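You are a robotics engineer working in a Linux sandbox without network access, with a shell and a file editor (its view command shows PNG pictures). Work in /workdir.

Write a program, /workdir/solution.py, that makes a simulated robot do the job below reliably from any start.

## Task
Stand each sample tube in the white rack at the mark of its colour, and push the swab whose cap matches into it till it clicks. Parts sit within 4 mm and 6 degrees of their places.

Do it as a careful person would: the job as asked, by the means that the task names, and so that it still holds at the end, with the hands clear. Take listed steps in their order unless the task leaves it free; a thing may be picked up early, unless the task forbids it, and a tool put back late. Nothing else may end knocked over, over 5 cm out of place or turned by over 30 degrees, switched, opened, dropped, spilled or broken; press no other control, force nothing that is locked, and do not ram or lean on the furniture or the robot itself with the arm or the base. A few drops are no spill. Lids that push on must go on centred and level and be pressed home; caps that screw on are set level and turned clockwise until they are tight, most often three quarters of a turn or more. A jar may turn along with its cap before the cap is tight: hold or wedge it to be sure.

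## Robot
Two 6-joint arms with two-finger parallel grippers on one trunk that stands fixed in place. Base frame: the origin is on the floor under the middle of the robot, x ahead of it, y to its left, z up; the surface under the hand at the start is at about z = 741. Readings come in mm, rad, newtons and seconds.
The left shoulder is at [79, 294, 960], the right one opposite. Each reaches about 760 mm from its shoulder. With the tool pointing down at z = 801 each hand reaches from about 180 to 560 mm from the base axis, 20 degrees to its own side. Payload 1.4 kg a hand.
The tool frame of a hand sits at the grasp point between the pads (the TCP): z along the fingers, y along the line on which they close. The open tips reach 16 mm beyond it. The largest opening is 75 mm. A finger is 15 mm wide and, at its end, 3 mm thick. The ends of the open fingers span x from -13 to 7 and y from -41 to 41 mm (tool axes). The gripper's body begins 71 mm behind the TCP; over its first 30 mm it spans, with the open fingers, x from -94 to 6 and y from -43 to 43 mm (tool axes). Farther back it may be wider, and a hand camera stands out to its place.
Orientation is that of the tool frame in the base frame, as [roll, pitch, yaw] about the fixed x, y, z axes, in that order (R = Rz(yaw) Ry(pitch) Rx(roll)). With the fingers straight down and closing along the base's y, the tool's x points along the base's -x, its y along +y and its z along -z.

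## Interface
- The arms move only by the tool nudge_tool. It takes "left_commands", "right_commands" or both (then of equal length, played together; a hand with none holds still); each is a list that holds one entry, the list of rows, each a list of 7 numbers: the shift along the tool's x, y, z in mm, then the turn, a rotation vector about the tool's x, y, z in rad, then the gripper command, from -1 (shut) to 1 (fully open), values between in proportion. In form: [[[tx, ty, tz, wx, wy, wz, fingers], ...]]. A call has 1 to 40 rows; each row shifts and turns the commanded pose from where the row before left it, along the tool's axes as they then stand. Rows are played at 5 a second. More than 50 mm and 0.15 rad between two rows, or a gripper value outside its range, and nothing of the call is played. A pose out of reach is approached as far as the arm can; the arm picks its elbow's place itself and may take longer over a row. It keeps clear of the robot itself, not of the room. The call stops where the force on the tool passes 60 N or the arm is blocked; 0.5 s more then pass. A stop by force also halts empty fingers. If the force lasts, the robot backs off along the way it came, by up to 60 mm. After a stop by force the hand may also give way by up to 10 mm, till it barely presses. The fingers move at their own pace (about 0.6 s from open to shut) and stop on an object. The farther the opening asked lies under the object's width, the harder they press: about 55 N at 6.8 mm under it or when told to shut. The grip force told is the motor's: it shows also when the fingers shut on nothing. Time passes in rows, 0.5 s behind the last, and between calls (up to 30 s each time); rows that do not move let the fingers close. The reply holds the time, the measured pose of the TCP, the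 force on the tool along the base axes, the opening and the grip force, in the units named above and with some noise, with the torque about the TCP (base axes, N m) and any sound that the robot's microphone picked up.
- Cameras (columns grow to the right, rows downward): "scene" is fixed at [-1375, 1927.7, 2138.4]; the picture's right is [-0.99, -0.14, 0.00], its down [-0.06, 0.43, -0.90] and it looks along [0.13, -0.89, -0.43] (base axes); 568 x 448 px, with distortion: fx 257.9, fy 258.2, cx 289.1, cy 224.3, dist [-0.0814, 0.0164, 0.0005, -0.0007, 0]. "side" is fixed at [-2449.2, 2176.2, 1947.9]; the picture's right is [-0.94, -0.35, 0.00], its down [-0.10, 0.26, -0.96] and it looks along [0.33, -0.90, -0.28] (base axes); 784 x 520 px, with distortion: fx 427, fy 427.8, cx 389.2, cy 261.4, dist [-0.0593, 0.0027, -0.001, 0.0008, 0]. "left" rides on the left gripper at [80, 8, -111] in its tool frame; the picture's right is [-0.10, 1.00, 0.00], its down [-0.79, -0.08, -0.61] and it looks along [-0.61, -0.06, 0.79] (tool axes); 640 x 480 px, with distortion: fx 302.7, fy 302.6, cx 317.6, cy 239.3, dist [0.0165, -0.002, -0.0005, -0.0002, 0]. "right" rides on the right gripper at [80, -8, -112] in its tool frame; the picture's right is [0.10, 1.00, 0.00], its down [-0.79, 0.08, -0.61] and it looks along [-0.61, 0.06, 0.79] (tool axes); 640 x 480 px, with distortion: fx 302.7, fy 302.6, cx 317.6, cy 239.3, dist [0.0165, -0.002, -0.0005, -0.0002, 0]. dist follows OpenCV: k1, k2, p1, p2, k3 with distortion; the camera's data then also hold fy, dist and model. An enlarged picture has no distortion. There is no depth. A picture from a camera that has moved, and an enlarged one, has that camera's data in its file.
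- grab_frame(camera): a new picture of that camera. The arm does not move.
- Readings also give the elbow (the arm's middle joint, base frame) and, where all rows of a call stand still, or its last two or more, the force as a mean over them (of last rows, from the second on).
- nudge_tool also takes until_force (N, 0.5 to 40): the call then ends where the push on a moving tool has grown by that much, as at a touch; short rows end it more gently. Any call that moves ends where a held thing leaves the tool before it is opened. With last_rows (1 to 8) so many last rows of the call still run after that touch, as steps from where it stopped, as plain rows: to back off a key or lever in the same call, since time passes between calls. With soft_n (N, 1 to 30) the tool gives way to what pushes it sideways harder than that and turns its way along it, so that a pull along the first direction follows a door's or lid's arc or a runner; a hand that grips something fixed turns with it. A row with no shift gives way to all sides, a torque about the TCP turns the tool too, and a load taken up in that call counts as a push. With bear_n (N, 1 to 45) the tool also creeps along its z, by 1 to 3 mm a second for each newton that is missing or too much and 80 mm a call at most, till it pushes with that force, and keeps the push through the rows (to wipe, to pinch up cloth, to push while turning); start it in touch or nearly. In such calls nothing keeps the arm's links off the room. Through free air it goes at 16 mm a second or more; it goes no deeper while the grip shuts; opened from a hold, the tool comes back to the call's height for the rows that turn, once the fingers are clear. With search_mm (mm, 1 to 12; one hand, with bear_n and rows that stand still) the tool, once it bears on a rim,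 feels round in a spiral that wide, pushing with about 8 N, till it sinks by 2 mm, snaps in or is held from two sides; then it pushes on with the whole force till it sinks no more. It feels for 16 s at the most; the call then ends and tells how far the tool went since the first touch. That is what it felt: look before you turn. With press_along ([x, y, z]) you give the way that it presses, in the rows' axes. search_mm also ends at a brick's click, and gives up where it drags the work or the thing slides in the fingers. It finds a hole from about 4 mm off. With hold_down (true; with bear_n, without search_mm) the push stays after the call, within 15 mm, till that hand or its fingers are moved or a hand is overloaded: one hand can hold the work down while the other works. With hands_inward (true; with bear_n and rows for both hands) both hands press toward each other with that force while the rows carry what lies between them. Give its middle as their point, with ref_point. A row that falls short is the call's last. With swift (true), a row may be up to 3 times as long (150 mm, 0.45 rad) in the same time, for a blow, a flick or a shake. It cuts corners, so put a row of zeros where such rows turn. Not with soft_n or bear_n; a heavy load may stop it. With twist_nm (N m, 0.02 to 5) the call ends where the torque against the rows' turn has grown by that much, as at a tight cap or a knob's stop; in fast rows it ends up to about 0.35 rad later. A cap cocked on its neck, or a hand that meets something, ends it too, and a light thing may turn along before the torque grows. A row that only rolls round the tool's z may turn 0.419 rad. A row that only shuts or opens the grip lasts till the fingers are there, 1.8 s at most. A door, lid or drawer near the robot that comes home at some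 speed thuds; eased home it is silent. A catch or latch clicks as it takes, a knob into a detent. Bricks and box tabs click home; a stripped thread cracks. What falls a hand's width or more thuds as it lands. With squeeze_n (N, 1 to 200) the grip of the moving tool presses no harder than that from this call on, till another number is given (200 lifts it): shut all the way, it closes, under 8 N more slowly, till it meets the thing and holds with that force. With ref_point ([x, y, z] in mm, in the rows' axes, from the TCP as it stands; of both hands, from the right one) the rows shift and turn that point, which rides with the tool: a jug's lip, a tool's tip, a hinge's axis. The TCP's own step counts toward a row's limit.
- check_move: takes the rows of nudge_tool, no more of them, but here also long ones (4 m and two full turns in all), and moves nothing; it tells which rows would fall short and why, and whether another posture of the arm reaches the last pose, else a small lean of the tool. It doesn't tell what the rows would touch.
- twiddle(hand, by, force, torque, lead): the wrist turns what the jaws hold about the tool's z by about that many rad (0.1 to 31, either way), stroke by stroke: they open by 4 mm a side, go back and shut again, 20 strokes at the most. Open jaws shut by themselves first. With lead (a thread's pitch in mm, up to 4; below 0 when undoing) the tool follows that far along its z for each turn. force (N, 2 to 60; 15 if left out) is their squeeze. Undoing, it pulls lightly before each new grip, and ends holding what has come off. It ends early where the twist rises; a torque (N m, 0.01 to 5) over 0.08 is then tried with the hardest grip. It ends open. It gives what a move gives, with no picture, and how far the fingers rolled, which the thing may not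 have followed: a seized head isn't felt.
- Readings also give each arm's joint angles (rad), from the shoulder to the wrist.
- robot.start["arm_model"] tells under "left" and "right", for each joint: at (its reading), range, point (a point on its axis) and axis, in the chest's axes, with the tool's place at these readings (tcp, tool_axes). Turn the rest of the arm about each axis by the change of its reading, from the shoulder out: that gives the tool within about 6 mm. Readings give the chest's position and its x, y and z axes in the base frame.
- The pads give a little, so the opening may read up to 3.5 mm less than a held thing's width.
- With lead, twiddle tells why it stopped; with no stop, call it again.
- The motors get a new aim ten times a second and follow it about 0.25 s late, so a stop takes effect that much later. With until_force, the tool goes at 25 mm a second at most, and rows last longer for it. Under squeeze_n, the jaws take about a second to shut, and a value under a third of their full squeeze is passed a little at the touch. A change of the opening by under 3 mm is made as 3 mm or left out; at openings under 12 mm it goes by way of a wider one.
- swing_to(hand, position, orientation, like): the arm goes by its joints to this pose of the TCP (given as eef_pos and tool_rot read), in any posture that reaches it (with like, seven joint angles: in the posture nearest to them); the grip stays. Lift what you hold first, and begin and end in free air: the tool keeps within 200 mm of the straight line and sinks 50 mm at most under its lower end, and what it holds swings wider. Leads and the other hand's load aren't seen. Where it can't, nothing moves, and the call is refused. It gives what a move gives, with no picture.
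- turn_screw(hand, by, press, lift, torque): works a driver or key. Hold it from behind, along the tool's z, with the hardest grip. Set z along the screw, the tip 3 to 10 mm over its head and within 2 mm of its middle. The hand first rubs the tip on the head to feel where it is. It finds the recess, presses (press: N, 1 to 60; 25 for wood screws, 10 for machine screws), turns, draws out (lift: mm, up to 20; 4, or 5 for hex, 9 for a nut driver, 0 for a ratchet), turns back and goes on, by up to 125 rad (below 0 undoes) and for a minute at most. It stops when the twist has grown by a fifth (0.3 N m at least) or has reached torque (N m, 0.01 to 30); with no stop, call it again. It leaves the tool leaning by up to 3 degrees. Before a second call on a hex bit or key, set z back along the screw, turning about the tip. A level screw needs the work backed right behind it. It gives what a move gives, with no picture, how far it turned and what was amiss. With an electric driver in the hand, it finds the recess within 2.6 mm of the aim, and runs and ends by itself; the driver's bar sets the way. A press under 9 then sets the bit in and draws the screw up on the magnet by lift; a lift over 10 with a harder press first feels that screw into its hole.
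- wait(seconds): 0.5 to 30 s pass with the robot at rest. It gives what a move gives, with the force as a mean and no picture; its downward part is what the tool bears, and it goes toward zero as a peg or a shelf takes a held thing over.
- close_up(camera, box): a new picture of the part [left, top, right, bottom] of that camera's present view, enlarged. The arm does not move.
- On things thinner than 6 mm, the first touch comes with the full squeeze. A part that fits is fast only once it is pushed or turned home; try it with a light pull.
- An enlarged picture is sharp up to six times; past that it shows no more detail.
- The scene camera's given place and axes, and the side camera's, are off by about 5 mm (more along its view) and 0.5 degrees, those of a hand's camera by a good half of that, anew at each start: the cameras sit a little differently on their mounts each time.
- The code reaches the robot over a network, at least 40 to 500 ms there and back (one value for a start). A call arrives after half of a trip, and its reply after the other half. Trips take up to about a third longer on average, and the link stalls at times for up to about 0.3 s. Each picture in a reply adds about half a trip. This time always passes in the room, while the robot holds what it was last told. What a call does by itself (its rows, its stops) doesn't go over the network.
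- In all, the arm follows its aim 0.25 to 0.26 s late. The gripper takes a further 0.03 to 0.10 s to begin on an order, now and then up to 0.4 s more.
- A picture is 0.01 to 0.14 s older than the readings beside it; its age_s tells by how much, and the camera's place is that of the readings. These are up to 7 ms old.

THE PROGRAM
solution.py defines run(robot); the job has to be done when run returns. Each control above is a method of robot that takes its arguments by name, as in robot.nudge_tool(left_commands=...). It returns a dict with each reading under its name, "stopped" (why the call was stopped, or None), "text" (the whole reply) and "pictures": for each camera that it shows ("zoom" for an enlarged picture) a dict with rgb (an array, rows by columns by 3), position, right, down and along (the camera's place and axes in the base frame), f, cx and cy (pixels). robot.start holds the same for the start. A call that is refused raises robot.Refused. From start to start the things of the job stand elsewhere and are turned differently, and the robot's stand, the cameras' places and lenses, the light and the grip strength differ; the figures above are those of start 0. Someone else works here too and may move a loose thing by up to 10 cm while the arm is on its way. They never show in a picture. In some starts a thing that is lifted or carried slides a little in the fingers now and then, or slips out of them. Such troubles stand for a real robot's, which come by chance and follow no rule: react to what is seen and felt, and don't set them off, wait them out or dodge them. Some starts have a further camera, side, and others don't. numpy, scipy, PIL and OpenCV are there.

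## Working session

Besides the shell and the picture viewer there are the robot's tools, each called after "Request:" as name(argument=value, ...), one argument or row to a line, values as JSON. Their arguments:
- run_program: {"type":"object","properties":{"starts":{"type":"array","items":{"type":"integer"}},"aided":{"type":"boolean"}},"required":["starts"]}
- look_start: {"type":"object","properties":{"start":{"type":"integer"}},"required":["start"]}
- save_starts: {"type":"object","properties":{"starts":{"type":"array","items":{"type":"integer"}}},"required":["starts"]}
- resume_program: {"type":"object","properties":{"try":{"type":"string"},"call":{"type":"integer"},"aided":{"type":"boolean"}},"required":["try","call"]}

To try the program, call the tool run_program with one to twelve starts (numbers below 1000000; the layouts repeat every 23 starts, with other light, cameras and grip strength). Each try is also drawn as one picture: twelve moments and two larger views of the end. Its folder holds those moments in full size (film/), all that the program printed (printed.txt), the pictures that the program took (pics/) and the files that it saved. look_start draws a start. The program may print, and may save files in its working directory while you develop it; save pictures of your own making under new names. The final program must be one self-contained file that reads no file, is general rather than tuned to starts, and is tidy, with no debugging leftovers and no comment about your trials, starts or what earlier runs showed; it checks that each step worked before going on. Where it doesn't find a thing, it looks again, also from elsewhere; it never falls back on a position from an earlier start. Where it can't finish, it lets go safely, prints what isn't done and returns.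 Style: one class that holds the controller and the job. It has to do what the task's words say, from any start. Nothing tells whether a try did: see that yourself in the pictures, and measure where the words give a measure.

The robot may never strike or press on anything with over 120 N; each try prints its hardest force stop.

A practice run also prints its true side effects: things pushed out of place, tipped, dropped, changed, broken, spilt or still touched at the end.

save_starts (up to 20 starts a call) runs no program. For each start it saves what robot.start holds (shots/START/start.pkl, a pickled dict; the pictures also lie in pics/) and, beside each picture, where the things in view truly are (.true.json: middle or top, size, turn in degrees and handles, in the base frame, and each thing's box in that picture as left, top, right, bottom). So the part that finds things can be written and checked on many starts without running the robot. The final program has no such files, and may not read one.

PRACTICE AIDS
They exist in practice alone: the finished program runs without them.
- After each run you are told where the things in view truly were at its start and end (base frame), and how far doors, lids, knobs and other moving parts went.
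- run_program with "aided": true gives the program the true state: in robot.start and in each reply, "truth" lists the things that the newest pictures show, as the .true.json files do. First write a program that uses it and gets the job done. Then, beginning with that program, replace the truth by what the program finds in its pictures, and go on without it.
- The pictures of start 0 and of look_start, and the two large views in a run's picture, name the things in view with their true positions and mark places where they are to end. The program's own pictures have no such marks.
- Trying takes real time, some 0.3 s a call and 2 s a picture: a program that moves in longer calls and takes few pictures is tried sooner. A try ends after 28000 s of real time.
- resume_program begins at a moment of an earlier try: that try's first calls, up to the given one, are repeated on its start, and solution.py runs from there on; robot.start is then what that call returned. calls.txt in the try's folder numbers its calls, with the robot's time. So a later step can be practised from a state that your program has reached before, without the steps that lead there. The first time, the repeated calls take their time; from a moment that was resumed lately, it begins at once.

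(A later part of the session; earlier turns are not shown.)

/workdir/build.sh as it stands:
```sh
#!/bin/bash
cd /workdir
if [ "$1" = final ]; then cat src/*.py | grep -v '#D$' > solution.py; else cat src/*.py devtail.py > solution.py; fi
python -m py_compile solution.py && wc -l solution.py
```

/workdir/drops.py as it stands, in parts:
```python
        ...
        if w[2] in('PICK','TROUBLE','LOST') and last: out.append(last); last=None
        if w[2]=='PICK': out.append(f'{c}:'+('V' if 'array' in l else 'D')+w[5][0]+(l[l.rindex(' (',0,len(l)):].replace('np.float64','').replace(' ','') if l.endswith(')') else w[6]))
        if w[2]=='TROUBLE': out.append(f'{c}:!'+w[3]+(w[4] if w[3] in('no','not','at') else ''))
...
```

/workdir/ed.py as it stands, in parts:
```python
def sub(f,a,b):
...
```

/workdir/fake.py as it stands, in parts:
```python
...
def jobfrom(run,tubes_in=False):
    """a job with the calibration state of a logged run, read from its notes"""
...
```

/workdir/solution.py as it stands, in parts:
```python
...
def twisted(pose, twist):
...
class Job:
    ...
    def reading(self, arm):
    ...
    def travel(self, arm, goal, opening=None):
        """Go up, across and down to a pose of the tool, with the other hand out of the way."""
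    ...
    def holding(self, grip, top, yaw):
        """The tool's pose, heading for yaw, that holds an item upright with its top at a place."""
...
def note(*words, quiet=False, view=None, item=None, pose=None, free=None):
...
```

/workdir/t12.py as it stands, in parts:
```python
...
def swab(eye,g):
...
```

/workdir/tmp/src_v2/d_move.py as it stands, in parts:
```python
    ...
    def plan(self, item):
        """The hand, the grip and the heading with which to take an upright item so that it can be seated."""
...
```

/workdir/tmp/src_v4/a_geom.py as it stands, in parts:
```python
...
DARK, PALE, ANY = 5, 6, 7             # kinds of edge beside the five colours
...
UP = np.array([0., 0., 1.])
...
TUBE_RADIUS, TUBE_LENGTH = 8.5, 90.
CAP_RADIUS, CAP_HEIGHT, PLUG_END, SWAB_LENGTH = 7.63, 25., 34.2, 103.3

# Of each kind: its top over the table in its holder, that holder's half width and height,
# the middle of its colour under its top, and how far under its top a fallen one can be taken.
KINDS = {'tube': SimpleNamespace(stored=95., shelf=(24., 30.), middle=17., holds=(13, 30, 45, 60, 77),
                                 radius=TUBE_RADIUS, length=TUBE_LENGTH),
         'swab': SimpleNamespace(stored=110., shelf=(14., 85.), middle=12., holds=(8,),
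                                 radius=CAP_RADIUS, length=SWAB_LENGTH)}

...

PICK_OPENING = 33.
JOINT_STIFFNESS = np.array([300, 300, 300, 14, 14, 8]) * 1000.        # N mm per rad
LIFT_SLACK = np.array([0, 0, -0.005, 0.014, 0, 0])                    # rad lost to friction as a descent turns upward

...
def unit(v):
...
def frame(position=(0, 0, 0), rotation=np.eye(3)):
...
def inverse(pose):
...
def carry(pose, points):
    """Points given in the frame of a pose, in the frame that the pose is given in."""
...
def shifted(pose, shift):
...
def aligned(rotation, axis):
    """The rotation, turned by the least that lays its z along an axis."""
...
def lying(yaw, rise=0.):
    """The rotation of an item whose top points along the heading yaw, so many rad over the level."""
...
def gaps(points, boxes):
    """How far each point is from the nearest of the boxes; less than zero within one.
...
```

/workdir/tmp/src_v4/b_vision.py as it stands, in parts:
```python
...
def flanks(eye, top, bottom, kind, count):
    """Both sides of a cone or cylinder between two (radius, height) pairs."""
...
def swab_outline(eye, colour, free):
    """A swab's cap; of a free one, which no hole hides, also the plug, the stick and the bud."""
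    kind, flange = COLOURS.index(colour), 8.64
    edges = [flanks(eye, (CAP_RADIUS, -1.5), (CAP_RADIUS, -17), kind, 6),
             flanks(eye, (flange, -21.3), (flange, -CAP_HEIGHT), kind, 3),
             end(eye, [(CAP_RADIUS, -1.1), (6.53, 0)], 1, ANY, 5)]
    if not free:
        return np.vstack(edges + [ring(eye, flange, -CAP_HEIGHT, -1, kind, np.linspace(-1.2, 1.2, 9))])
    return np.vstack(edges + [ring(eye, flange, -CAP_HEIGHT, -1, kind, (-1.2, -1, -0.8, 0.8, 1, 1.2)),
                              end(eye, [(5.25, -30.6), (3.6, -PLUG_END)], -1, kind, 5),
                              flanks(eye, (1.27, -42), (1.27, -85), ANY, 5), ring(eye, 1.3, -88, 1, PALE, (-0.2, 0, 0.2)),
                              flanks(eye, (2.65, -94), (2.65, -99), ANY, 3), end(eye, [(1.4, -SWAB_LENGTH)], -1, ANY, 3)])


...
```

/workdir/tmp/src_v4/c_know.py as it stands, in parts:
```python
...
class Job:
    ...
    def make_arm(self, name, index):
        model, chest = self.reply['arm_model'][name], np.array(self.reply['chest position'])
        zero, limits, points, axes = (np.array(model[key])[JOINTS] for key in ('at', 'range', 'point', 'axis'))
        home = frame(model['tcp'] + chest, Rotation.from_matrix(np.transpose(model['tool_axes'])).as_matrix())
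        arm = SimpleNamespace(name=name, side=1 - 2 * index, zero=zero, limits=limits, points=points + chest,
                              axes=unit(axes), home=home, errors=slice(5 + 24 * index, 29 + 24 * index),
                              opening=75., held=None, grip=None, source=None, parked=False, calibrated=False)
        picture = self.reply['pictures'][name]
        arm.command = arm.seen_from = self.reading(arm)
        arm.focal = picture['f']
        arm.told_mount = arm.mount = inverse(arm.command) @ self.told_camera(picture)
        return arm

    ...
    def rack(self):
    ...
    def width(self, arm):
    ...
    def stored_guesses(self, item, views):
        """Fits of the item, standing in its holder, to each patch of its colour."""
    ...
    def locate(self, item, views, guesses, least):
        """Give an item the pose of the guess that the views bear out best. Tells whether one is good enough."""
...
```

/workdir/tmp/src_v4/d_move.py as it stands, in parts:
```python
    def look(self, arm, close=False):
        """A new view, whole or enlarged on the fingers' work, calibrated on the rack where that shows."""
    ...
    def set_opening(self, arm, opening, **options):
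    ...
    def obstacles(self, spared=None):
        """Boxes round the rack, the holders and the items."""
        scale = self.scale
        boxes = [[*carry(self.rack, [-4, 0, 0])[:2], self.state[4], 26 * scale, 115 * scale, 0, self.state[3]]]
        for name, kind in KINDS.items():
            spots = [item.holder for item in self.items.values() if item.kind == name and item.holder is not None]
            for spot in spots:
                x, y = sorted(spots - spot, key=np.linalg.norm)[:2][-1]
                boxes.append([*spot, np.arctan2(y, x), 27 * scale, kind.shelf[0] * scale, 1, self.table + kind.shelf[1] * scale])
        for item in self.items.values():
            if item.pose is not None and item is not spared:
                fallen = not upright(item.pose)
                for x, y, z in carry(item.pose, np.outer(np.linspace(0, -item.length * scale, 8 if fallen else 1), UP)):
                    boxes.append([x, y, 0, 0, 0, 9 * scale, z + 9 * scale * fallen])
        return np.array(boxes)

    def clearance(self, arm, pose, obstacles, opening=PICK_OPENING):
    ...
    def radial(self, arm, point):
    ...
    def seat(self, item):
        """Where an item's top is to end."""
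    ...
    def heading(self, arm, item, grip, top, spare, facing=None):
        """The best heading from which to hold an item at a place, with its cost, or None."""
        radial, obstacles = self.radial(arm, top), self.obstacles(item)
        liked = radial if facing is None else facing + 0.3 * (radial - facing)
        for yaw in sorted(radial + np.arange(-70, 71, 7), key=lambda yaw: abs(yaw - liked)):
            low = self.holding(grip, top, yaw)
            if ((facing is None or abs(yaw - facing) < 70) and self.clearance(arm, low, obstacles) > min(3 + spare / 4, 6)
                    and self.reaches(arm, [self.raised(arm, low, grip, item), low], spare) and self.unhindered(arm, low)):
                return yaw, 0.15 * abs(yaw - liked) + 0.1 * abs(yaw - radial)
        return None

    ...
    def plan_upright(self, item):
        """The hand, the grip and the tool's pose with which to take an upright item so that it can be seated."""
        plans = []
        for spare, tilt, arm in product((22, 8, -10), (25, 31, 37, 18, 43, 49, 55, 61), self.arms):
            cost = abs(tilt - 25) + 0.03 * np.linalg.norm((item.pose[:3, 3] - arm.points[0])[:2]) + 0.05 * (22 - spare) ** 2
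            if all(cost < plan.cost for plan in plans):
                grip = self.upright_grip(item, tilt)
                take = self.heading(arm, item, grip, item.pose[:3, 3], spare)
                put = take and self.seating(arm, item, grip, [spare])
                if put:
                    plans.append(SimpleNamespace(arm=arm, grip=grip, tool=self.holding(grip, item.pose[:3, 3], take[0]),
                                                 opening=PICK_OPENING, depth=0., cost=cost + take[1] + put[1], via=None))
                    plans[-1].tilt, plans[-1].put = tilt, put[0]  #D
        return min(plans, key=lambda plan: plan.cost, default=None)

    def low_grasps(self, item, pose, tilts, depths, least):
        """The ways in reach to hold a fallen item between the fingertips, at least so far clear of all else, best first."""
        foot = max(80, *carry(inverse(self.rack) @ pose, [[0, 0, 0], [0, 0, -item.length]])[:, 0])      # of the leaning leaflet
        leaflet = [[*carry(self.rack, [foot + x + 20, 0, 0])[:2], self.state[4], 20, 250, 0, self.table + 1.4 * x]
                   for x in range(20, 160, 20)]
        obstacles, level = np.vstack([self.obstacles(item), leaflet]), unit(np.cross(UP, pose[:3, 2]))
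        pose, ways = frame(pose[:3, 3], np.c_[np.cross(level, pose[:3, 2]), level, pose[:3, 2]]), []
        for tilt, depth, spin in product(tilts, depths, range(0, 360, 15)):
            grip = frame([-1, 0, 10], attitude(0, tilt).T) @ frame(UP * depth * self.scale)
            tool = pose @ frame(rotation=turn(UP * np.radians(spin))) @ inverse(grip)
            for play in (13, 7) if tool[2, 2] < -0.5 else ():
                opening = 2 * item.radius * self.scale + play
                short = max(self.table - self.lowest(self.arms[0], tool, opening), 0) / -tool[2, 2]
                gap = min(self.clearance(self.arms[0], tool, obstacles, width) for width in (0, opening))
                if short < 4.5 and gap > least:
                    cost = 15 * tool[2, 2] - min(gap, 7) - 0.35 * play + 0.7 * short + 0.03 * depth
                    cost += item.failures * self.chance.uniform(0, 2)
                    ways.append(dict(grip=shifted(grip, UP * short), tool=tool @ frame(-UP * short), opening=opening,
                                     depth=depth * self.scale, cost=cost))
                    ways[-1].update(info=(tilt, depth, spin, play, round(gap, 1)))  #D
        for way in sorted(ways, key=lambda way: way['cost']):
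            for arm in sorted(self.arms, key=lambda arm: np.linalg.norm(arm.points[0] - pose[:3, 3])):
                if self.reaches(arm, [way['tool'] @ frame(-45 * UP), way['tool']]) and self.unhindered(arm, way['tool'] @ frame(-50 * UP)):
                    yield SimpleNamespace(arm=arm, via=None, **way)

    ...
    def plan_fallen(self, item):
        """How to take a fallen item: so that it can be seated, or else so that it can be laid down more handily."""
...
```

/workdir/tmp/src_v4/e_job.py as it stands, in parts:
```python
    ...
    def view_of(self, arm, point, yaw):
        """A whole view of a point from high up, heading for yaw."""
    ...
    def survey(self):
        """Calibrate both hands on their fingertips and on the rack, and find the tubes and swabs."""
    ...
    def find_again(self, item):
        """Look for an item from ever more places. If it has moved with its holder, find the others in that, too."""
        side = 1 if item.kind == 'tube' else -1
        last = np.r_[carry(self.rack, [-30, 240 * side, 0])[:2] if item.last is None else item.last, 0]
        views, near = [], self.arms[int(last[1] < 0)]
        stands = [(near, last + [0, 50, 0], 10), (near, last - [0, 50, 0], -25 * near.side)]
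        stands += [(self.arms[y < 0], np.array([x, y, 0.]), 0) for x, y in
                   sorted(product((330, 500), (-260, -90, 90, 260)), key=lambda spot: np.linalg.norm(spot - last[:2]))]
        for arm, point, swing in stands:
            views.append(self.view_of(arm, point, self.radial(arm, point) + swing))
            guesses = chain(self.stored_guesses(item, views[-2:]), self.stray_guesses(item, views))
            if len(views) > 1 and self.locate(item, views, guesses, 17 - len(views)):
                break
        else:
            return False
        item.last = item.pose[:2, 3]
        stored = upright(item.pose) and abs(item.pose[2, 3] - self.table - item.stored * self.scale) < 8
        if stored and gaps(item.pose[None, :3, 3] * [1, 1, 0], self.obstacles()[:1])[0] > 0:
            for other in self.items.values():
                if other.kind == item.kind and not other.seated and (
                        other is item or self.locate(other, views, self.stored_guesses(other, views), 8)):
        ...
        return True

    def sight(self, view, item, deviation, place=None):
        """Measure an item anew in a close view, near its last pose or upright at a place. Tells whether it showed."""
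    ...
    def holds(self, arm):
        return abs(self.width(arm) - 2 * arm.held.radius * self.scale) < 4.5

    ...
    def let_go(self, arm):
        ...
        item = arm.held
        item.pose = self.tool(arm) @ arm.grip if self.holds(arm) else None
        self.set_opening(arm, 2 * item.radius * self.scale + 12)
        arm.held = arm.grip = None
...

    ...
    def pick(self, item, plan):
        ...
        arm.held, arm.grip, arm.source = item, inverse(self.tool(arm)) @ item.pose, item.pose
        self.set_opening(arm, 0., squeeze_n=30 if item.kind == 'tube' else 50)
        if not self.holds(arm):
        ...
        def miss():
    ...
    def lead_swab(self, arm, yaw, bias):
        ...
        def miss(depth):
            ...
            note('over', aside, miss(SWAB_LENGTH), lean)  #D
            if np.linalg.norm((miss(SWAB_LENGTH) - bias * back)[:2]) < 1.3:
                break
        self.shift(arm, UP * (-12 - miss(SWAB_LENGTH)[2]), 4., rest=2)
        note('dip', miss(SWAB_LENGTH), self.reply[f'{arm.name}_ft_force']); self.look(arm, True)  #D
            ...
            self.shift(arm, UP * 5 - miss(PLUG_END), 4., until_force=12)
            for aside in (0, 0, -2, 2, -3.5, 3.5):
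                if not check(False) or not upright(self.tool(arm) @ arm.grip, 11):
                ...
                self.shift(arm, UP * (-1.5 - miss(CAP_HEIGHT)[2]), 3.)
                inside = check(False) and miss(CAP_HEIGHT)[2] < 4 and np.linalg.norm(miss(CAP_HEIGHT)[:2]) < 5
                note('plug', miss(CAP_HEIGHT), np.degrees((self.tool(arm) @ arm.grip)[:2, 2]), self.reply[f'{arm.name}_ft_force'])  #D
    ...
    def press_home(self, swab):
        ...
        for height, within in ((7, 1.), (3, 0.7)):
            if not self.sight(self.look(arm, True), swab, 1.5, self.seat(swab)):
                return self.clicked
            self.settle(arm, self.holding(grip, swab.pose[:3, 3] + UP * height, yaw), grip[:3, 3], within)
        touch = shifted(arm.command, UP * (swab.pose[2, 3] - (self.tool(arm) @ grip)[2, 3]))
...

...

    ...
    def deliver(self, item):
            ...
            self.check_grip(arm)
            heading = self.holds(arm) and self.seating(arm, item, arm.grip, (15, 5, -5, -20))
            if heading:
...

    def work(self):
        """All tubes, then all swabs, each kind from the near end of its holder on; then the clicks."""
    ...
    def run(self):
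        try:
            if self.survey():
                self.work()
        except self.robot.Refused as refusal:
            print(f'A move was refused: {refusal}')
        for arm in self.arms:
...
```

```bash
cd /workdir && cat ed.py && python - <<'E'
from ed import *
sub('d',"""            if ((facing is None or abs(yaw - facing) < 70) and self.clearance(arm, low, obstacles) > min(3 + spare / 4, 6)
                    and self.reaches""","""            clear = self.clearance(arm, shifted(low, UP * 4), obstacles) > min(3 + spare / 4, 6)
            if (clear and (facing is None or abs(yaw - facing) < 70)
                    and self.reaches""")
sub('e',"(15, 5, -5, -20)","(22, 15, 8, -5, -20)")
sub('e',"""            if np.linalg.norm((miss(SWAB_LENGTH) - bias * back)[:2]) < 1.3:
                break
""","""            off = np.linalg.norm((miss(SWAB_LENGTH) - bias * back)[:2])
            if off < 1.3:
                break
        if off > 3:
            return False
""")
sub('e',"for aside in (0, 0, -2, 2, -3.5, 3.5):","for aside in (-1, -1, -3, 1, -4.5, 2.5):")
sub('e',"miss(CAP_HEIGHT)[2] < 4 and","miss(CAP_HEIGHT)[2] < 5.5 and")
sub('e',"""        for item in self.items.values():
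            if self.locate(item, views, self.stored_guesses(item, views), 4):
""","""        for least, item in product((15, 4), self.items.values()):      # the plain ones first: they claim their patches
            if item.pose is None and self.locate(item, views, self.stored_guesses(item, views), least):
""")
# stick grasp
sub('a',"""# the middle of its colour under its top, and how far under its top a fallen one can be taken.
KINDS = {'tube': SimpleNamespace(stored=95., shelf=(24., 30.), middle=17., holds=(13, 30, 45, 60, 77),
                                 radius=TUBE_RADIUS, length=TUBE_LENGTH),
         'swab': SimpleNamespace(stored=110., shelf=(14., 85.), middle=12., holds=(8,),
                                 radius=CAP_RADIUS, length=SWAB_LENGTH)}""",
"""# the middle of its colour under its top, and where a fallen one can be taken (depth under its top, radius).
KINDS = {'tube': SimpleNamespace(stored=95., shelf=(24., 30.), middle=17., radius=TUBE_RADIUS, length=TUBE_LENGTH,
                                 holds=[(depth, TUBE_RADIUS) for depth in (13, 30, 45, 60, 77)]),
         'swab': SimpleNamespace(stored=110., shelf=(14., 85.), middle=12., radius=CAP_RADIUS, length=SWAB_LENGTH,
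                                 holds=[(8, CAP_RADIUS), (46, STICK_RADIUS), (62, STICK_RADIUS)])}""")
sub('a',"CAP_RADIUS, CAP_HEIGHT, PLUG_END, SWAB_LENGTH = 7.63, 25., 34.2, 103.3","CAP_RADIUS, CAP_HEIGHT, PLUG_END, STICK_RADIUS, SWAB_LENGTH = 7.63, 25., 34.2, 1.27, 103.3")
sub('b',"flanks(eye, (1.27, -42), (1.27, -85), ANY, 5), ring","flanks(eye, (STICK_RADIUS, -42), (STICK_RADIUS, -85), ANY, 5),\n                              ring")
sub('d',"def low_grasps(self, item, pose, tilts, depths, least):","def low_grasps(self, item, pose, tilts, holds, least):")
sub('d',"for tilt, depth, spin in product(tilts, depths, range(0, 360, 15)):","for tilt, (depth, radius), spin in product(tilts, holds, range(0, 360, 15)):")
sub('d',"                opening = 2 * item.radius * self.scale + play\n","                opening = 2 * radius * self.scale + play\n")
sub('d',"""                    cost += item.failures * self.chance.uniform(0, 2)""","""                    cost += 0.7 * (item.radius - radius) + item.failures * self.chance.uniform(0, 2)""")
sub('d',"depth=depth * self.scale, cost=cost))","depth=depth * self.scale, radius=radius, cost=cost))")
sub('d',"opening=PICK_OPENING, depth=0., cost=cost + take[1] + put[1], via=None))","opening=PICK_OPENING, depth=0., radius=item.radius, via=None,\n                                                 cost=cost + take[1] + put[1]))")
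sub('e',"return abs(self.width(arm) - 2 * arm.held.radius * self.scale) < 4.5","return abs(self.width(arm) - arm.span) < 4.5")
sub('e',"self.set_opening(arm, 2 * item.radius * self.scale + 12)","self.set_opening(arm, arm.span + 12)")
sub('e',"""        self.set_opening(arm, 0., squeeze_n=30 if item.kind == 'tube' else 50)""","""        arm.span = 2 * plan.radius * self.scale
        self.set_opening(arm, 0., squeeze_n=SQUEEZE[plan.radius])""")
sub('a',"PICK_OPENING = 33.\n","PICK_OPENING = 33.\nSQUEEZE = {TUBE_RADIUS: 30, CAP_RADIUS: 50, STICK_RADIUS: 20}         # N, by the radius of the part that is held\n")
sub('c',"opening=75., held=None, grip=None,","opening=75., held=None, span=0., grip=None,")
# side views behind the rack
sub('e',"""        for arm, point, swing in stands:
            views.append(self.view_of(arm, point, self.radial(arm, point) + swing))
""","""        stands = [(arm, point, self.radial(arm, point) + swing) for arm, point, swing in stands]
        stands[5:5] = [(arm, carry(self.rack, [70, y * arm.side, 0]), np.degrees(self.state[4]) - across * arm.side)
                       for arm in self.arms for y, across in ((50, 65), (-50, 50))]      # along the rack's back
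        for arm, point, yaw in stands:
            views.append(self.view_of(arm, point, yaw))
""")
sub('e',"guesses, 17 - len(views)):","guesses, max(17 - len(views), 7)):")
# second round
sub('e',"""            if not self.sight(self.look(arm, True), swab, 1.5, self.seat(swab)):
                return self.clicked
""","""            swab.seated = self.sight(self.look(arm, True), swab, 1.5, self.seat(swab)) or self.clicked
            if self.clicked or not swab.seated:
                return self.clicked
""")
sub('e',"""            if self.survey():
                self.work()
""","""            if self.survey():
                self.work()
                self.work()       # once more for what is left
""")
E
./build.sh; cat t34.py
```

```text
def sub(f,a,b):
    f='src/'+F[f]; s=open(f).read(); assert s.count(a)==1,(f,a,s.count(a)); open(f,'w').write(s.replace(a,b))
def between(f,a,b,new):
    f='src/'+F[f]; s=open(f).read(); i=s.index(a); j=s.index(b,i) if b else len(s); open(f,'w').write(s[:i]+new+s[j:])
import os
F={n[0]:n for n in os.listdir('src') if n.endswith('.py')}
1314 solution.py
exec(open('fake.py').read())
job=jobfrom('014_start57',True); it=job.items['swab','yellow']
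it.pose=frame([375.4,-111.1,746],aligned(np.eye(3),unit(np.array([0.12,-0.99,-0.04]))))
t=time.time(); p=job.plan_fallen(it); print(time.time()-t,p and (p.arm.name,p.info,p.via[:3,2:].T))
rng=np.random.default_rng(1)
for n in (77,72,78,74):
    job=jobfrom(f'015_start{n}',True); res=[]; t=time.time()
    for k in range(14):
        it=job.items[('swab','tube')[k%2],'yellow']; keep=it.pose
        while True:
            it.pose=job.rack@frame([rng.uniform(-150,60),rng.uniform(-250,250),(it.radius-40)*job.scale],lying(rng.uniform(0,6.3)))
            if gaps(carry(it.pose,np.outer(np.linspace(0,-it.length,9),UP)),job.obstacles(it)).min()>9: break
        p=job.plan_fallen(it); res.append('NONE'+str((inverse(job.rack)@it.pose)[:2,2:].T.round(1).tolist()) if p is None else ('D' if p.via is None else 'V')+str(p.info[0])+':'+str(round(min(p.info[-1],9)))); it.pose=keep
    print(n,round(time.time()-t),*res)
```

```bash
cd /workdir && cat > t39.py <<'E'
exec(open('fake.py').read())
job=jobfrom('020_start57',True); it=job.items['swab','red']
it.pose=frame([457,6,job.table+8],aligned(np.eye(3),unit(np.array([-0.82,-0.57,0.05]))))
t=time.time(); p=job.plan_fallen(it); print(time.time()-t,p and (p.arm.name,p.info,p.via[:3,2:].T))
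job=jobfrom('019_start93',True); it=job.items['swab','purple']
it.pose=frame([431,-155,job.table+8],aligned(np.eye(3),unit(np.array([-0.93,-0.36,0.05]))))
t=time.time(); p=job.plan_fallen(it); print(time.time()-t,p and (p.arm.name,p.info,p.via[:3,2:].T))
rng=np.random.default_rng(1)
for n in (77,72,78,74):
    job=jobfrom(f'015_start{n}',True); res=[]; t=time.time()
    for k in range(12):
        it=job.items['swab','yellow']; keep=it.pose
        while True:
            it.pose=job.rack@frame([rng.uniform(-100,70),rng.uniform(-250,150),(it.radius-40)*job.scale],lying(rng.uniform(0,6.3),0.05))
            if gaps(carry(it.pose,np.outer(np.linspace(0,-it.length,9),UP)),job.obstacles(it)).min()>9: break
        p=job.plan_fallen(it); res.append('NONE'+str((inverse(job.rack)@it.pose)[:2,2:].T.round(1).tolist()) if p is None else ('D' if p.via is None else 'V')+str(p.info[0])+'/'+str(p.info[1])+':'+str(round(min(p.info[-1],9)))); it.pose=keep
    print(n,round(time.time()-t),*res)
E
python t39.py | sed 's/np.float64//g'
```

```text
3.2356433868408203 ('left', (-90, 8, 180, 13, (2.2)), array([[  0.18,   0.98,   0.  ],
       [313.77, -28.95, 746.53]]))
2.926382064819336 ('right', (-90, 46, 180, 13, (5.7)), array([[  0.13,  -0.99,   0.  ],
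       [323.91,   2.03, 739.68]]))
77 34 NONE[[-0.9, 0.5], [61.3, -125.3]] NONE[[-0.9, -0.3], [40.7, -86.3]] V-90/8:4 V120/8:9 NONE[[-1.0, -0.3], [63.5, 39.9]] V-90/8:9 D53/8:9 V-75/8:9 V105/8:9 NONE[[-1.0, 0.1], [63.8, -189.8]] NONE[[-0.8, -0.5], [52.1, -80.9]] V-90/8:9
72 41 V-75/8:-2 V-105/8:5 V-90/8:-2 NONE[[-0.0, 1.0], [69.3, -152.7]] NONE[[0.3, -1.0], [65.2, 59.9]] NONE[[-0.3, 1.0], [64.0, -89.3]] V90/62:9 NONE[[-0.3, 0.9], [53.9, -243.3]] NONE[[-0.8, -0.6], [46.4, 42.9]] V-90/8:5 D53/8:7 NONE[[-0.8, -0.7], [31.6, -38.3]]
78 14 V-90/8:7 V-90/8:9 V-90/8:9 V105/8:9 V105/62:8 V90/8:8 V90/46:6 V-90/8:9 V-90/8:9 V105/62:8 V-90/8:9 D63/8:6
74 39 V120/46:9 V-90/8:7 V-105/8:7 V-90/46:9 V-90/62:7 V90/8:9 V-90/8:6 V-90/8:5 V-90/8:4 V-90/8:9 V-90/62:4 V-105/8:9
```

```bash
cd /workdir && cat > inject2.py <<'E'

# ---- injected drops behind the rack, stick grasps, shifted holders
_F0=Job.fetch; _LG=Job.low_grasps; _S0=Job.survey; _CNT={'tube':0,'swab':0}; _SEEN=set()
def _fetch(self,item):
    arm=_F0(self,item)
    if arm and item.name not in _SEEN:
        _SEEN.add(item.name); _CNT[item.kind]+=1
        rng=np.random.default_rng(int(self.robot.start['pictures']['left']['f']*100)+len(_SEEN))
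        if (item.kind,_CNT[item.kind]) in (('tube',3),('swab',2),('swab',4)):
            x=-90 if _CNT[item.kind]==4 else 45
            top=carry(self.rack,[x,rng.uniform(-90,90),0]); top[2]=self.table+item.length+70
            pose=self.holding(arm.grip,top,self.radial(arm,top)); pose=twisted(pose,np.r_[0,0,0,rng.choice([-.25,.25]),0,0])
            self.travel(arm,pose); self.set_opening(arm,25.); self.set_opening(arm,0.); item.last=self.reading(arm)[:2,3]
            note('DROP',item.name,self.reading(arm)[:3,3])
    return arm
def _lg(self,item,pose,tilts,holds,least):
    return _LG(self,item,pose,tilts,holds[1:] if item.kind=='swab' and len(holds)>1 and item.failures<3 else holds,least)
def _survey(self):
    ok=_S0(self); rng=np.random.default_rng(int(self.robot.start['pictures']['left']['f']*100))
    for kind in KINDS:
        a=rng.uniform(0,6.3); d=rng.uniform(15,100)*np.array([np.cos(a),np.sin(a),0]); note('SHIFT',kind,d)
        for it in self.items.values():
            if it.kind==kind and it.pose is not None: it.pose=shifted(it.pose,d); it.holder=it.last=it.pose[:2,3]
    return ok
Job.fetch=_fetch; Job.low_grasps=_lg; Job.survey=_survey
Job.press_home=lambda self,swab: True
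E
./build.sh; cat inject2.py >> solution.py; python -m py_compile solution.py
```

```text
1314 solution.py
```

Request:
run_program(
  starts=[69,101,102,103],
)

```text
start 69: the program ran to its end; ended at 1833 s after 1457 calls; force stops 0; side effects: none; picture: runs/021_start69/film.png
truly, at the start (base frame, mm): red banded tube middle [429.0, 282.0, 791.0], turned -128.0 degrees; yellow banded tube middle [329.0, 359.0, 791.0], turned -128.0 degrees; green banded tube middle [463.0, 256.0, 791.0], turned -128.0 degrees; blue banded tube middle [362.0, 334.0, 791.0], turned -128.0 degrees; purple banded tube middle [396.0, 308.0, 791.0], turned -128.0 degrees; red capped swab middle [362.0, -188.0, 800.0], turned -84.0 degrees; yellow capped swab middle [488.0, -176.0, 800.0], turned -84.0 degrees; green capped swab middle [404.0, -184.0, 800.0], turned -84.0 degrees; blue capped swab middle [320.0, -192.0, 800.0], turned -84.0 degrees; purple capped swab middle [446.0, -180.0, 800.0], turned -84.0 degrees; grey tube block middle [396.0, 308.0, 756.0], turned -128.0 degrees; swab stand middle [404.0, -184.0, 783.0], turned -84.0 degrees; teal swab middle [497.0, 455.0, 756.0], turned -5.0 degrees; sample swab leaflet middle [645.0, 119.0, 874.0], turned -85.0 degrees; teal swab middle [499.0, 480.0, 756.0], turned -5.0 degrees; label card middle [363.0, 558.0, 771.0], turned -95.0 degrees
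truly, at the end (base frame, mm): red banded tube middle [442.0, 150.0, 792.0], turned -140.0 degrees; yellow banded tube middle [437.0, 106.0, 792.0], turned -150.0 degrees; green banded tube middle [434.0, 60.0, 792.0], turned -135.0 degrees; blue banded tube middle [430.0, 15.0, 792.0], turned -153.0 degrees; purple banded tube middle [393.0, 61.0, 749.0], turned -4.0 degrees; yellow capped swab middle [437.0, 106.0, 812.0], turned 25.0 degrees; green capped swab middle [434.0, 60.0, 811.0], turned -87.0 degrees; blue capped swab middle [431.0, 15.0, 811.0], turned -130.0 degrees; purple capped swab middle [383.0, 94.0, 751.0], turned -17.0 degrees; grey tube block middle [396.0, 308.0, 756.0], turned -128.0 degrees; label card middle [363.0, 558.0, 771.0], turned -95.0 degrees; swab stand middle [406.0, -186.0, 783.0], turned -84.0 degrees; label block middle [378.0, 557.0, 756.0], turned -95.0 degrees; swab rest middle [503.0, 531.0, 748.0], turned -95.0 degrees
Not done: the purple tube is not in its place.
Not done: the purple swab is not in its place.
done: 8 troubles 27 lost 4

start 101: the program ran to its end; ended at 1022 s after 658 calls; force stops 0; side effects: none; picture: runs/021_start101/film.png
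truly, at the start (base frame, mm): red banded tube middle [390.0, 357.0, 783.0], turned -84.0 degrees; yellow banded tube middle [271.0, 345.0, 783.0], turned -84.0 degrees; green banded tube middle [430.0, 361.0, 783.0], turned -84.0 degrees; blue banded tube middle [311.0, 349.0, 783.0], turned -84.0 degrees; purple banded tube middle [350.0, 353.0, 783.0], turned -84.0 degrees; red capped swab middle [348.0, -91.0, 791.0], turned -79.0 degrees; yellow capped swab middle [466.0, -68.0, 791.0], turned -79.0 degrees; green capped swab middle [388.0, -84.0, 791.0], turned -79.0 degrees; blue capped swab middle [309.0, -99.0, 791.0], turned -79.0 degrees; purple capped swab middle [427.0, -76.0, 791.0], turned -79.0 degrees; grey tube block middle [350.0, 353.0, 749.0], turned -84.0 degrees; swab stand middle [388.0, -84.0, 776.0], turned -79.0 degrees; sample swab leaflet middle [596.0, 199.0, 862.0], turned -83.0 degrees; teal swab middle [398.0, 522.0, 751.0], turned 5.0 degrees; teal swab middle [396.0, 545.0, 751.0], turned 5.0 degrees; label card middle [250.0, 596.0, 765.0], turned -85.0 degrees
truly, at the end (base frame, mm): red banded tube middle [394.0, 202.0, 784.0], turned -15.0 degrees; yellow banded tube middle [398.0, 159.0, 784.0], turned -97.0 degrees; green banded tube middle [401.0, 117.0, 784.0], turned -101.0 degrees; blue banded tube middle [404.0, 73.0, 784.0], turned -101.0 degrees; purple banded tube middle [408.0, 31.0, 784.0], turned -103.0 degrees; red capped swab middle [394.0, 202.0, 803.0], turned 29.0 degrees; yellow capped swab middle [398.0, 159.0, 803.0], turned -63.0 degrees; green capped swab middle [400.0, 117.0, 803.0], turned -45.0 degrees; blue capped swab middle [404.0, 73.0, 803.0], turned -97.0 degrees; purple capped swab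 middle [408.0, 31.0, 803.0], turned 25.0 degrees; grey tube block middle [354.0, 354.0, 749.0], turned -84.0 degrees; label card middle [250.0, 596.0, 765.0], turned -85.0 degrees; teal swab middle [398.0, 522.0, 751.0], turned 5.0 degrees; teal swab middle [396.0, 545.0, 751.0], turned 5.0 degrees; label block middle [265.0, 597.0, 750.0], turned -85.0 degrees; oil stained swab middle [394.0, 569.0, 750.0], turned 5.0 degrees
done: 10 troubles 6 lost 3

start 102: the program ran to its end; ended at 1354 s after 1024 calls; force stops 0; side effects: none; picture: runs/021_start102/film.png
truly, at the start (base frame, mm): red banded tube middle [395.0, 303.0, 781.0], turned -61.0 degrees; yellow banded tube middle [287.0, 243.0, 781.0], turned -61.0 degrees; green banded tube middle [432.0, 322.0, 781.0], turned -61.0 degrees; blue banded tube middle [323.0, 263.0, 781.0], turned -61.0 degrees; purple banded tube middle [359.0, 283.0, 781.0], turned -61.0 degrees; red capped swab middle [379.0, -130.0, 790.0], turned -100.0 degrees; yellow capped swab middle [500.0, -152.0, 790.0], turned -100.0 degrees; green capped swab middle [419.0, -137.0, 790.0], turned -100.0 degrees; blue capped swab middle [338.0, -122.0, 790.0], turned -100.0 degrees; purple capped swab middle [460.0, -145.0, 790.0], turned -100.0 degrees; grey tube block middle [359.0, 283.0, 747.0], turned -61.0 degrees; sample swab leaflet middle [600.0, 182.0, 862.0], turned -89.0 degrees; swab stand middle [419.0, -137.0, 774.0], turned -100.0 degrees; teal swab middle [446.0, 494.0, 748.0], turned 4.0 degrees; teal swab middle [445.0, 518.0, 748.0], turned 4.0 degrees; label card middle [299.0, 571.0, 763.0], turned -86.0 degrees
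truly, at the end (base frame, mm): red banded tube middle [437.0, 177.0, 782.0], turned -71.0 degrees; yellow banded tube middle [440.0, 133.0, 782.0], turned -54.0 degrees; green banded tube middle [443.0, 89.0, 782.0], turned -73.0 degrees; blue banded tube middle [446.0, 45.0, 782.0], turned -61.0 degrees; purple banded tube middle [477.0, 87.0, 740.0], turned -1.0 degrees; red capped swab middle [437.0, 177.0, 802.0], turned -57.0 degrees; yellow capped swab middle [440.0, 133.0, 802.0], turned 163.0 degrees; green capped swab middle [443.0, 89.0, 802.0], turned -106.0 degrees; blue capped swab middle [446.0, 44.0, 802.0], turned -100.0 degrees; purple capped swab middle [390.0, 152.0, 742.0], turned 170.0 degrees; grey tube block middle [361.0, 282.0, 747.0], turned -61.0 degrees; label card middle [299.0, 571.0, 763.0], turned -86.0 degrees; teal swab middle [446.0, 494.0, 748.0], turned 4.0 degrees; label block middle [314.0, 572.0, 747.0], turned -86.0 degrees; swab rest middle [442.0, 565.0, 740.0], turned -86.0 degrees; swab stand middle [427.0, -139.0, 774.0], turned -100.0 degrees
Not done: the purple tube is not in its place.
Not done: the purple swab is not in its place.
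done: 8 troubles 11 lost 3

start 103: the program ran to its end; ended at 1115 s after 1007 calls; force stops 1, the hardest at 62 N; side effects: none; picture: runs/021_start103/film.png
truly, at the start (base frame, mm): red banded tube middle [387.0, 232.0, 786.0], turned -84.0 degrees; yellow banded tube middle [271.0, 220.0, 786.0], turned -84.0 degrees; green banded tube middle [426.0, 236.0, 786.0], turned -84.0 degrees; blue banded tube middle [310.0, 224.0, 786.0], turned -84.0 degrees; purple banded tube middle [348.0, 228.0, 786.0], turned -84.0 degrees; red capped swab middle [331.0, -264.0, 793.0], turned -57.0 degrees; yellow capped swab middle [428.0, -200.0, 793.0], turned -57.0 degrees; green capped swab middle [363.0, -243.0, 793.0], turned -57.0 degrees; blue capped swab middle [298.0, -286.0, 793.0], turned -57.0 degrees; purple capped swab middle [396.0, -222.0, 793.0], turned -57.0 degrees; swab stand middle [363.0, -243.0, 779.0], turned -57.0 degrees; grey tube block middle [348.0, 228.0, 753.0], turned -84.0 degrees; teal swab middle [458.0, 377.0, 755.0], turned 0.0 degrees; teal swab middle [458.0, 404.0, 755.0], turned 0.0 degrees; sample swab leaflet middle [675.0, -94.0, 862.0], turned -76.0 degrees; label card middle [316.0, 472.0, 770.0], turned -90.0 degrees
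truly, at the end (base frame, mm): red banded tube middle [428.0, 66.0, 786.0], turned -79.0 degrees; yellow banded tube middle [428.0, 24.0, 787.0], turned -80.0 degrees; green banded tube middle [427.0, -18.0, 786.0], turned -90.0 degrees; blue banded tube middle [427.0, -60.0, 787.0], turned -90.0 degrees; purple banded tube middle [428.0, -102.0, 786.0], turned -178.0 degrees; red capped swab middle [428.0, 66.0, 805.0], turned -116.0 degrees; yellow capped swab middle [428.0, 24.0, 805.0], turned -56.0 degrees; green capped swab middle [427.0, -18.0, 805.0], turned -56.0 degrees; blue capped swab middle [427.0, -61.0, 805.0], turned -65.0 degrees; purple capped swab middle [428.0, -102.0, 805.0], turned -35.0 degrees; label card middle [316.0, 472.0, 770.0], turned -90.0 degrees; label block middle [331.0, 472.0, 754.0], turned -90.0 degrees; swab stand middle [366.0, -242.0, 779.0], turned -57.0 degrees; grey tube block middle [353.0, 226.0, 753.0], turned -84.0 degrees; swab rest middle [458.0, 457.0, 747.0], turned -90.0 degrees
done: 10 troubles 13 lost 3
```

```bash
cd /workdir && python drops.py 021 | cut -c1-700; for n in 69 103; do echo == $n; grep -E "SHIFT|DROP|PICK|TROUBLE|reply" runs/021_start$n/notes.txt | grep -v -E "as much as|snap" | sed 's/np.float64//g; s/array//g' | cut -c1-130 | head -64; done
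```

```text
021_start101 red tube | 106:drop[457,43,884] 106:!finish L @25[511,108,742][0.8,0.7,-0.0] 140:Vl(105,30,0,13,(13.3)) 161:Dl(58,13,0,13,(16.7)) 
021_start101 red swab | 338:drop[443,176,901] 338:!finish L @11[453,115,746][-0.0,-1.0,0.1] 392:Vl(-90,46,165,13,(8.8)) 417:Dl(53,8,0,13,(23.1)) 
021_start101 purple swab | 510:drop[317,32,906] 510:!finish L @19[324,-54,740][-0.0,-1.0,-0.1] 554:Vr(-90,46,180,13,(15.6)) 575:Dl(63,8,15,13,(29.5)) 
021_start102 purple tube | 162:drop[489,-3,883] 162:!finish L @20[458,-139,842][-0.4,-0.5,0.8] 201:Vr(-45,13,195,13,(5.7)) 224:Dl(53,13,15,13,(22.2)) 227:!notthere @11[468,153,756][-0.1,1.0,0.1] 274:!noplan @7[319,127,741][0.3,0.8,-0.5] 344:Vl(-120,13,165,13,(69.8)) 347:!notthere 
021_start102 red swab | 540:drop[487,140,899] @6[331,102,734][0.5,-0.8,-0.4] 540:!finish L @27[483,38,740][-0.3,1.0,-0.0] 604:Vr(-90,62,180,13,(9.6)) 628:Dl(63,8,15,13,(16.8)) 
021_start102 yellow swab | 729:drop[359,5,902] 729:!finish L @18[381,-47,739][-0.1,-1.0,-0.1] 773:Vr(-90,46,195,13,(11.7)) 797:Dl(63,8,15,13,(16.1)) 
021_start103 purple tube | 106:drop[450,-83,918] 106:!finish L @31[567,-113,743][1.0,-0.1,0.0] 159:Vr(90,77,0,13,(4.6)) 179:Dl(53,13,0,13,(11.6)) 
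021_start103 red swab | 443:drop[470,38,914] 443:!finish L @26[468,-109,753][-0.1,1.0,-0.1] 495:Vr(-90,62,180,13,(21.0)) 498:!elsewhere 539:Vr(-90,62,180,13,(28.0)) 548:!atgrasp 590:Vr(105,62,0,7,(8.6)) 616:Dl(53,8,0,7,(11.4)) 
021_start103 purple swab | 715:drop[334,-89,913] 715:!finish L @27[307,-217,742][0.6,-0.8,-0.2] 800:Vr(-90,62,180,13,(7.9)) 825:Dl(58,8,0,13,(80.3)) 835:!atgrasp 881:Vl(90,46,0,13,(42.4)) 891:!nohold @25[286,0,746][-0.6,-0.8,0.0] 903:Dl(53,8,0,13,(86.4)) 913:!atgrasp 920:Dl(58,8,0,7,(84.2)) 
021_start69 purple tube | 99:drop[469,-33,892] 99:!finish L @21[520,89,746][0.7,0.8,0.0] 135:Vl(105,45,0,13,(3.9)) 156:Dl(63,13,15,13,(28.2)) 168:!finish L @37[388,20,750][-0.0,-1.0,0.0] 200:!noplan @17[389,19,746][-0.0,-1.0,-0.1] 232:!noplan @18[389,19,749][-0.0,-1.0,0.0] 267:!noplan @19[390,20,749][0.0,-1.0,-0.0] 307:!noplan @14[386,18,752][-0.1,-1.0,0.0] 347:!noplan @17[466,-174,840][1.0,0.1,-0.0] 394:Vr(105,13,0,13,(6.5)) 397:!notthere @19[440,-177,854][-0.7,-0.3,0.7] 434:Vr(-45,13,180,13,(10.3)) 457:Dl(58,13,30,13,(38.2)) 460:!notthere @13[386,18,753][-0.1,-1.0,0.1] ...
021_start69 red swab | 636:drop[480,104,911] 636:!finish L @13[471,41,749][-0.0,-1.0,-0.0] 692:Vl(105,62,345,7,(5.4)) 716:Dl(58,8,15,13,(29.3)) 
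021_start69 yellow swab | 830:drop[338,-14,908] 830:!finish L @53[331,-85,749][-0.1,-1.0,-0.1] 869:Vr(-90,46,180,13,(23.5)) 890:Dl(63,8,15,13,(31.1)) 974:!noplan 1025:!noplan 1081:!noplan 
== 69
[24 41s] SHIFT tube [35.72 22.67  0.  ]
[24 41s] SHIFT swab [-75.11  16.71   0.  ]
[26 41s] PICK yellow tube left 25 False -13 
[31 53s] TROUBLE not there yellow tube
[39 62s] PICK yellow tube left 25 False -13 
[62 96s] PICK blue tube left 25 False -16 
[86 132s] PICK purple tube left 25 False -14 
[99 161s] DROP purple tube [468.6 -33.4 892. ]
[99 161s] TROUBLE finish purple tube False
[135 183s] PICK purple tube left 105 (([321.13,  37.59, 747.16]), ([ 0.11, -0.99,  0.  ])) 0 (105, 45, 0, 13, (3.9))
[156 231s] PICK purple tube left 63 False 0 (63, 13, 15, 13, (28.2))
[168 249s] reply ['stopped in row 9 (left hand): the held thing left the tool; the commanded pose is now the measured one'] None
[168 251s] TROUBLE finish purple tube False
[200 269s] TROUBLE no plan purple tube
[232 289s] TROUBLE no plan purple tube
[267 314s] TROUBLE no plan purple tube
[307 351s] TROUBLE no plan purple tube
[347 386s] TROUBLE no plan purple tube
[394 434s] PICK purple tube right 105 (([324.25, 106.05, 749.46]), ([0.24, 0.97, 0.  ])) 0 (105, 13, 0, 13, (6.5))
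[397 443s] TROUBLE not there purple tube
[434 464s] PICK purple tube right 45 (([320.54,  37.64, 749.64]), ([ 0.11, -0.99,  0.  ])) 0 (-45, 13, 180, 13, (10.3))
[457 512s] PICK purple tube left 58 False 0 (58, 13, 30, 13, (38.2))
[460 518s] TROUBLE not there purple tube
[500 555s] TROUBLE no plan purple tube
[502 555s] PICK red tube left 25 False -7 
[525 592s] PICK green tube left 25 False -11 
[553 629s] PICK blue swab right 25 False 13 
[558 639s] TROUBLE not there blue swab
[560 640s] reply ["right hand out of reach, approached as far as the arm can: row 2 (row 2: the arm would meet the robot's body; s
[563 642s] reply ["right hand out of reach, approached as far as the arm can: row 1 (row 1: the arm would meet the robot's body; s
[573 643s] PICK blue swab right 25 False 13 
[623 689s] PICK red swab right 43 False 43 
[636 720s] DROP red swab [479.5 104.1 911. ]
[636 720s] TROUBLE finish red swab False
[692 777s] PICK red swab left 105 (([320.32,  36.59, 748.75]), ([ 0.11, -0.99,  0.  ])) 0 (105, 62, 345, 7, (5.4))
[716 825s] PICK red swab left 58 False 0 (58, 8, 15, 13, (29.3))
[765 891s] PICK green swab right 31 False 16 
[770 903s] TROUBLE not there green swab
[780 910s] PICK green swab right 31 False 16 
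[816 955s] PICK yellow swab right 37 False 27 
[830 985s] DROP yellow swab [338.  -14.  908.2]
[830 985s] TROUBLE finish yellow swab False
[869 1002s] PICK yellow swab right 90 (([320.08,  36.45, 748.02]), ([ 0.1 , -0.99,  0.  ])) 0 (-90, 46, 180, 13, (23.5))
[890 1046s] PICK yellow swab left 63 False 0 (63, 8, 15, 13, (31.1))
[974 1161s] TROUBLE no plan purple tube
[1025 1232s] TROUBLE no plan purple tube
[1081 1317s] TROUBLE no plan purple tube
[1131 1377s] PICK purple tube left 105 (([320.39,  35.89, 749.45]), ([ 0.1 , -0.99,  0.  ])) 0 (105, 45, 0, 13, (8.0))
[1134 1388s] TROUBLE elsewhere purple tube
[1160 1397s] TROUBLE no plan purple tube
[1202 1436s] PICK purple tube left 105 (([325.27, 104.69, 749.43]), ([0.24, 0.97, 0.  ])) 0 (-105, 45, 165, 13, (13.6))
[1205 1448s] TROUBLE not there purple tube
[1261 1530s] TROUBLE no plan purple tube
[1323 1627s] TROUBLE no plan purple tube
[1373 1688s] PICK purple tube left 105 (([320.12,  35.98, 749.22]), ([ 0.1 , -0.99,  0.  ])) 0 (105, 30, 0, 13, (7.1))
[1376 1700s] TROUBLE elsewhere purple tube
[1402 1708s] TROUBLE no plan purple tube
[1436 1789s] PICK purple tube left 63 False 0 (63, 13, 45, 13, (10.6))
[1438 1790s] reply ['the left forearm leant on something, up to 18 N'] None
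[1439 1796s] TROUBLE elsewhere purple tube
[1440 1796s] reply ['the left forearm leant on something, up to 18 N'] None
[1443 1804s] PICK purple tube left 63 False 0 (63, 13, 60, 7, (6.6))
[1453 1821s] TROUBLE at grasp purple tube True [-5.53 -3.3   7.18]
== 103
[24 43s] SHIFT tube [35.72 22.67  0.  ]
[24 43s] SHIFT swab [-75.11  16.71   0.  ]
[26 43s] PICK yellow tube left 25 False -9 
[31 56s] TROUBLE not there yellow tube
[33 57s] reply ["left hand out of reach, approached as far as the arm can: row 3 (row 3: the arm would meet the robot's body; shor
[36 59s] reply ["left hand out of reach, approached as far as the arm can: row 1 (row 1: the arm would meet the robot's body; shor
[41 60s] PICK yellow tube left 25 False -9 
[65 96s] PICK blue tube left 25 False -17 
[93 138s] PICK purple tube left 31 False -20 
[104 159s] reply ["left hand out of reach, approached as far as the arm can: row 16 (row 16: the arm can't take that pose from thi
[106 167s] DROP purple tube [450.  -83.4 917.7]
[106 167s] TROUBLE finish purple tube False
[159 190s] PICK purple tube right 90 (([315.05,  61.53, 745.45]), ([0.18, 0.98, 0.  ])) 0 (90, 77, 0, 13, (4.6))
[179 239s] PICK purple tube left 53 False 0 (53, 13, 0, 13, (11.6))
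[206 283s] PICK red tube left 25 False -12 
[230 321s] PICK green tube left 25 False -13 
[283 363s] PICK blue swab right 25 False 12 
[288 378s] TROUBLE not there blue swab
[290 380s] reply ["right hand out of reach, approached as far as the arm can: row 2 (row 2: the arm would meet the robot's body; s
[293 382s] reply ["right hand out of reach, approached as far as the arm can: row 1 (row 1: the arm would meet the robot's body; s
[369 383s] PICK blue swab right 25 False 54 
[418 441s] PICK red swab right 25 False 31 
[421 449s] TROUBLE not there red swab
[423 450s] reply ["right hand out of reach, approached as far as the arm can: row 1 (row 1: the arm would meet the robot's body; s
[426 452s] reply ["right hand out of reach, approached as far as the arm can: row 1 (row 1: the arm would meet the robot's body; s
[429 453s] PICK red swab right 25 False 31 
[442 478s] reply ['heard: thud'] None
[443 483s] DROP red swab [469.7  37.9 914. ]
[443 483s] TROUBLE finish red swab False
[495 510s] PICK red swab right 90 (([288.49, -48.04, 745.34]), ([-0.58, -0.81,  0.  ])) 0 (-90, 62, 180, 13, (21.0))
[498 525s] TROUBLE elsewhere red swab
[539 532s] PICK red swab right 90 (([288.49, -48.04, 745.34]), ([-0.58, -0.81,  0.  ])) 0 (-90, 62, 180, 13, (28.0))
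[548 555s] TROUBLE at grasp red swab True [3.64 5.   8.95]
[590 564s] PICK red swab right 105 (([315.58,  59.87, 745.34]), ([0.18, 0.98, 0.  ])) 0 (105, 62, 0, 7, (8.6))
[616 623s] PICK red swab left 53 False 0 (53, 8, 0, 7, (11.4))
[632 648s] reply ['stopped in row 2 (left hand): the force on the tool passed its limit at 62 N (the readings are from after the s
[655 684s] PICK green swab right 25 False 9 
[660 695s] TROUBLE not there green swab
[668 703s] PICK green swab right 25 False 9 
[701 752s] PICK purple swab right 25 False 7 
[714 776s] reply ['heard: thud'] None
[715 780s] DROP purple swab [334.1 -89.  913.4]
[715 780s] TROUBLE finish purple swab False
[800 807s] PICK purple swab right 90 (([288.74,  -2.72, 744.51]), ([-0.58, -0.81,  0.  ])) 0 (-90, 62, 180, 13, (7.9))
[825 865s] PICK purple swab left 58 False 0 (58, 8, 0, 13, (80.3))
[835 883s] TROUBLE at grasp purple swab True [-2.8  -3.38  9.08]
[881 893s] PICK purple swab left 90 (([321.39,  58.53, 744.51]), ([0.35, 0.94, 0.  ])) 0 (90, 46, 0, 13, (42.4))
[891 923s] TROUBLE no hold purple swab 10.8
[903 947s] PICK purple swab left 53 False 0 (53, 8, 0, 13, (86.4))
[913 964s] TROUBLE at grasp purple swab True [-3.84 -3.98  7.33]
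[920 974s] PICK purple swab left 58 False 0 (58, 8, 0, 7, (84.2))
[955 1032s] PICK yellow swab right 25 False 13 
[960 1044s] TROUBLE not there yellow swab
[968 1051s] PICK yellow swab right 25 False 13 
```

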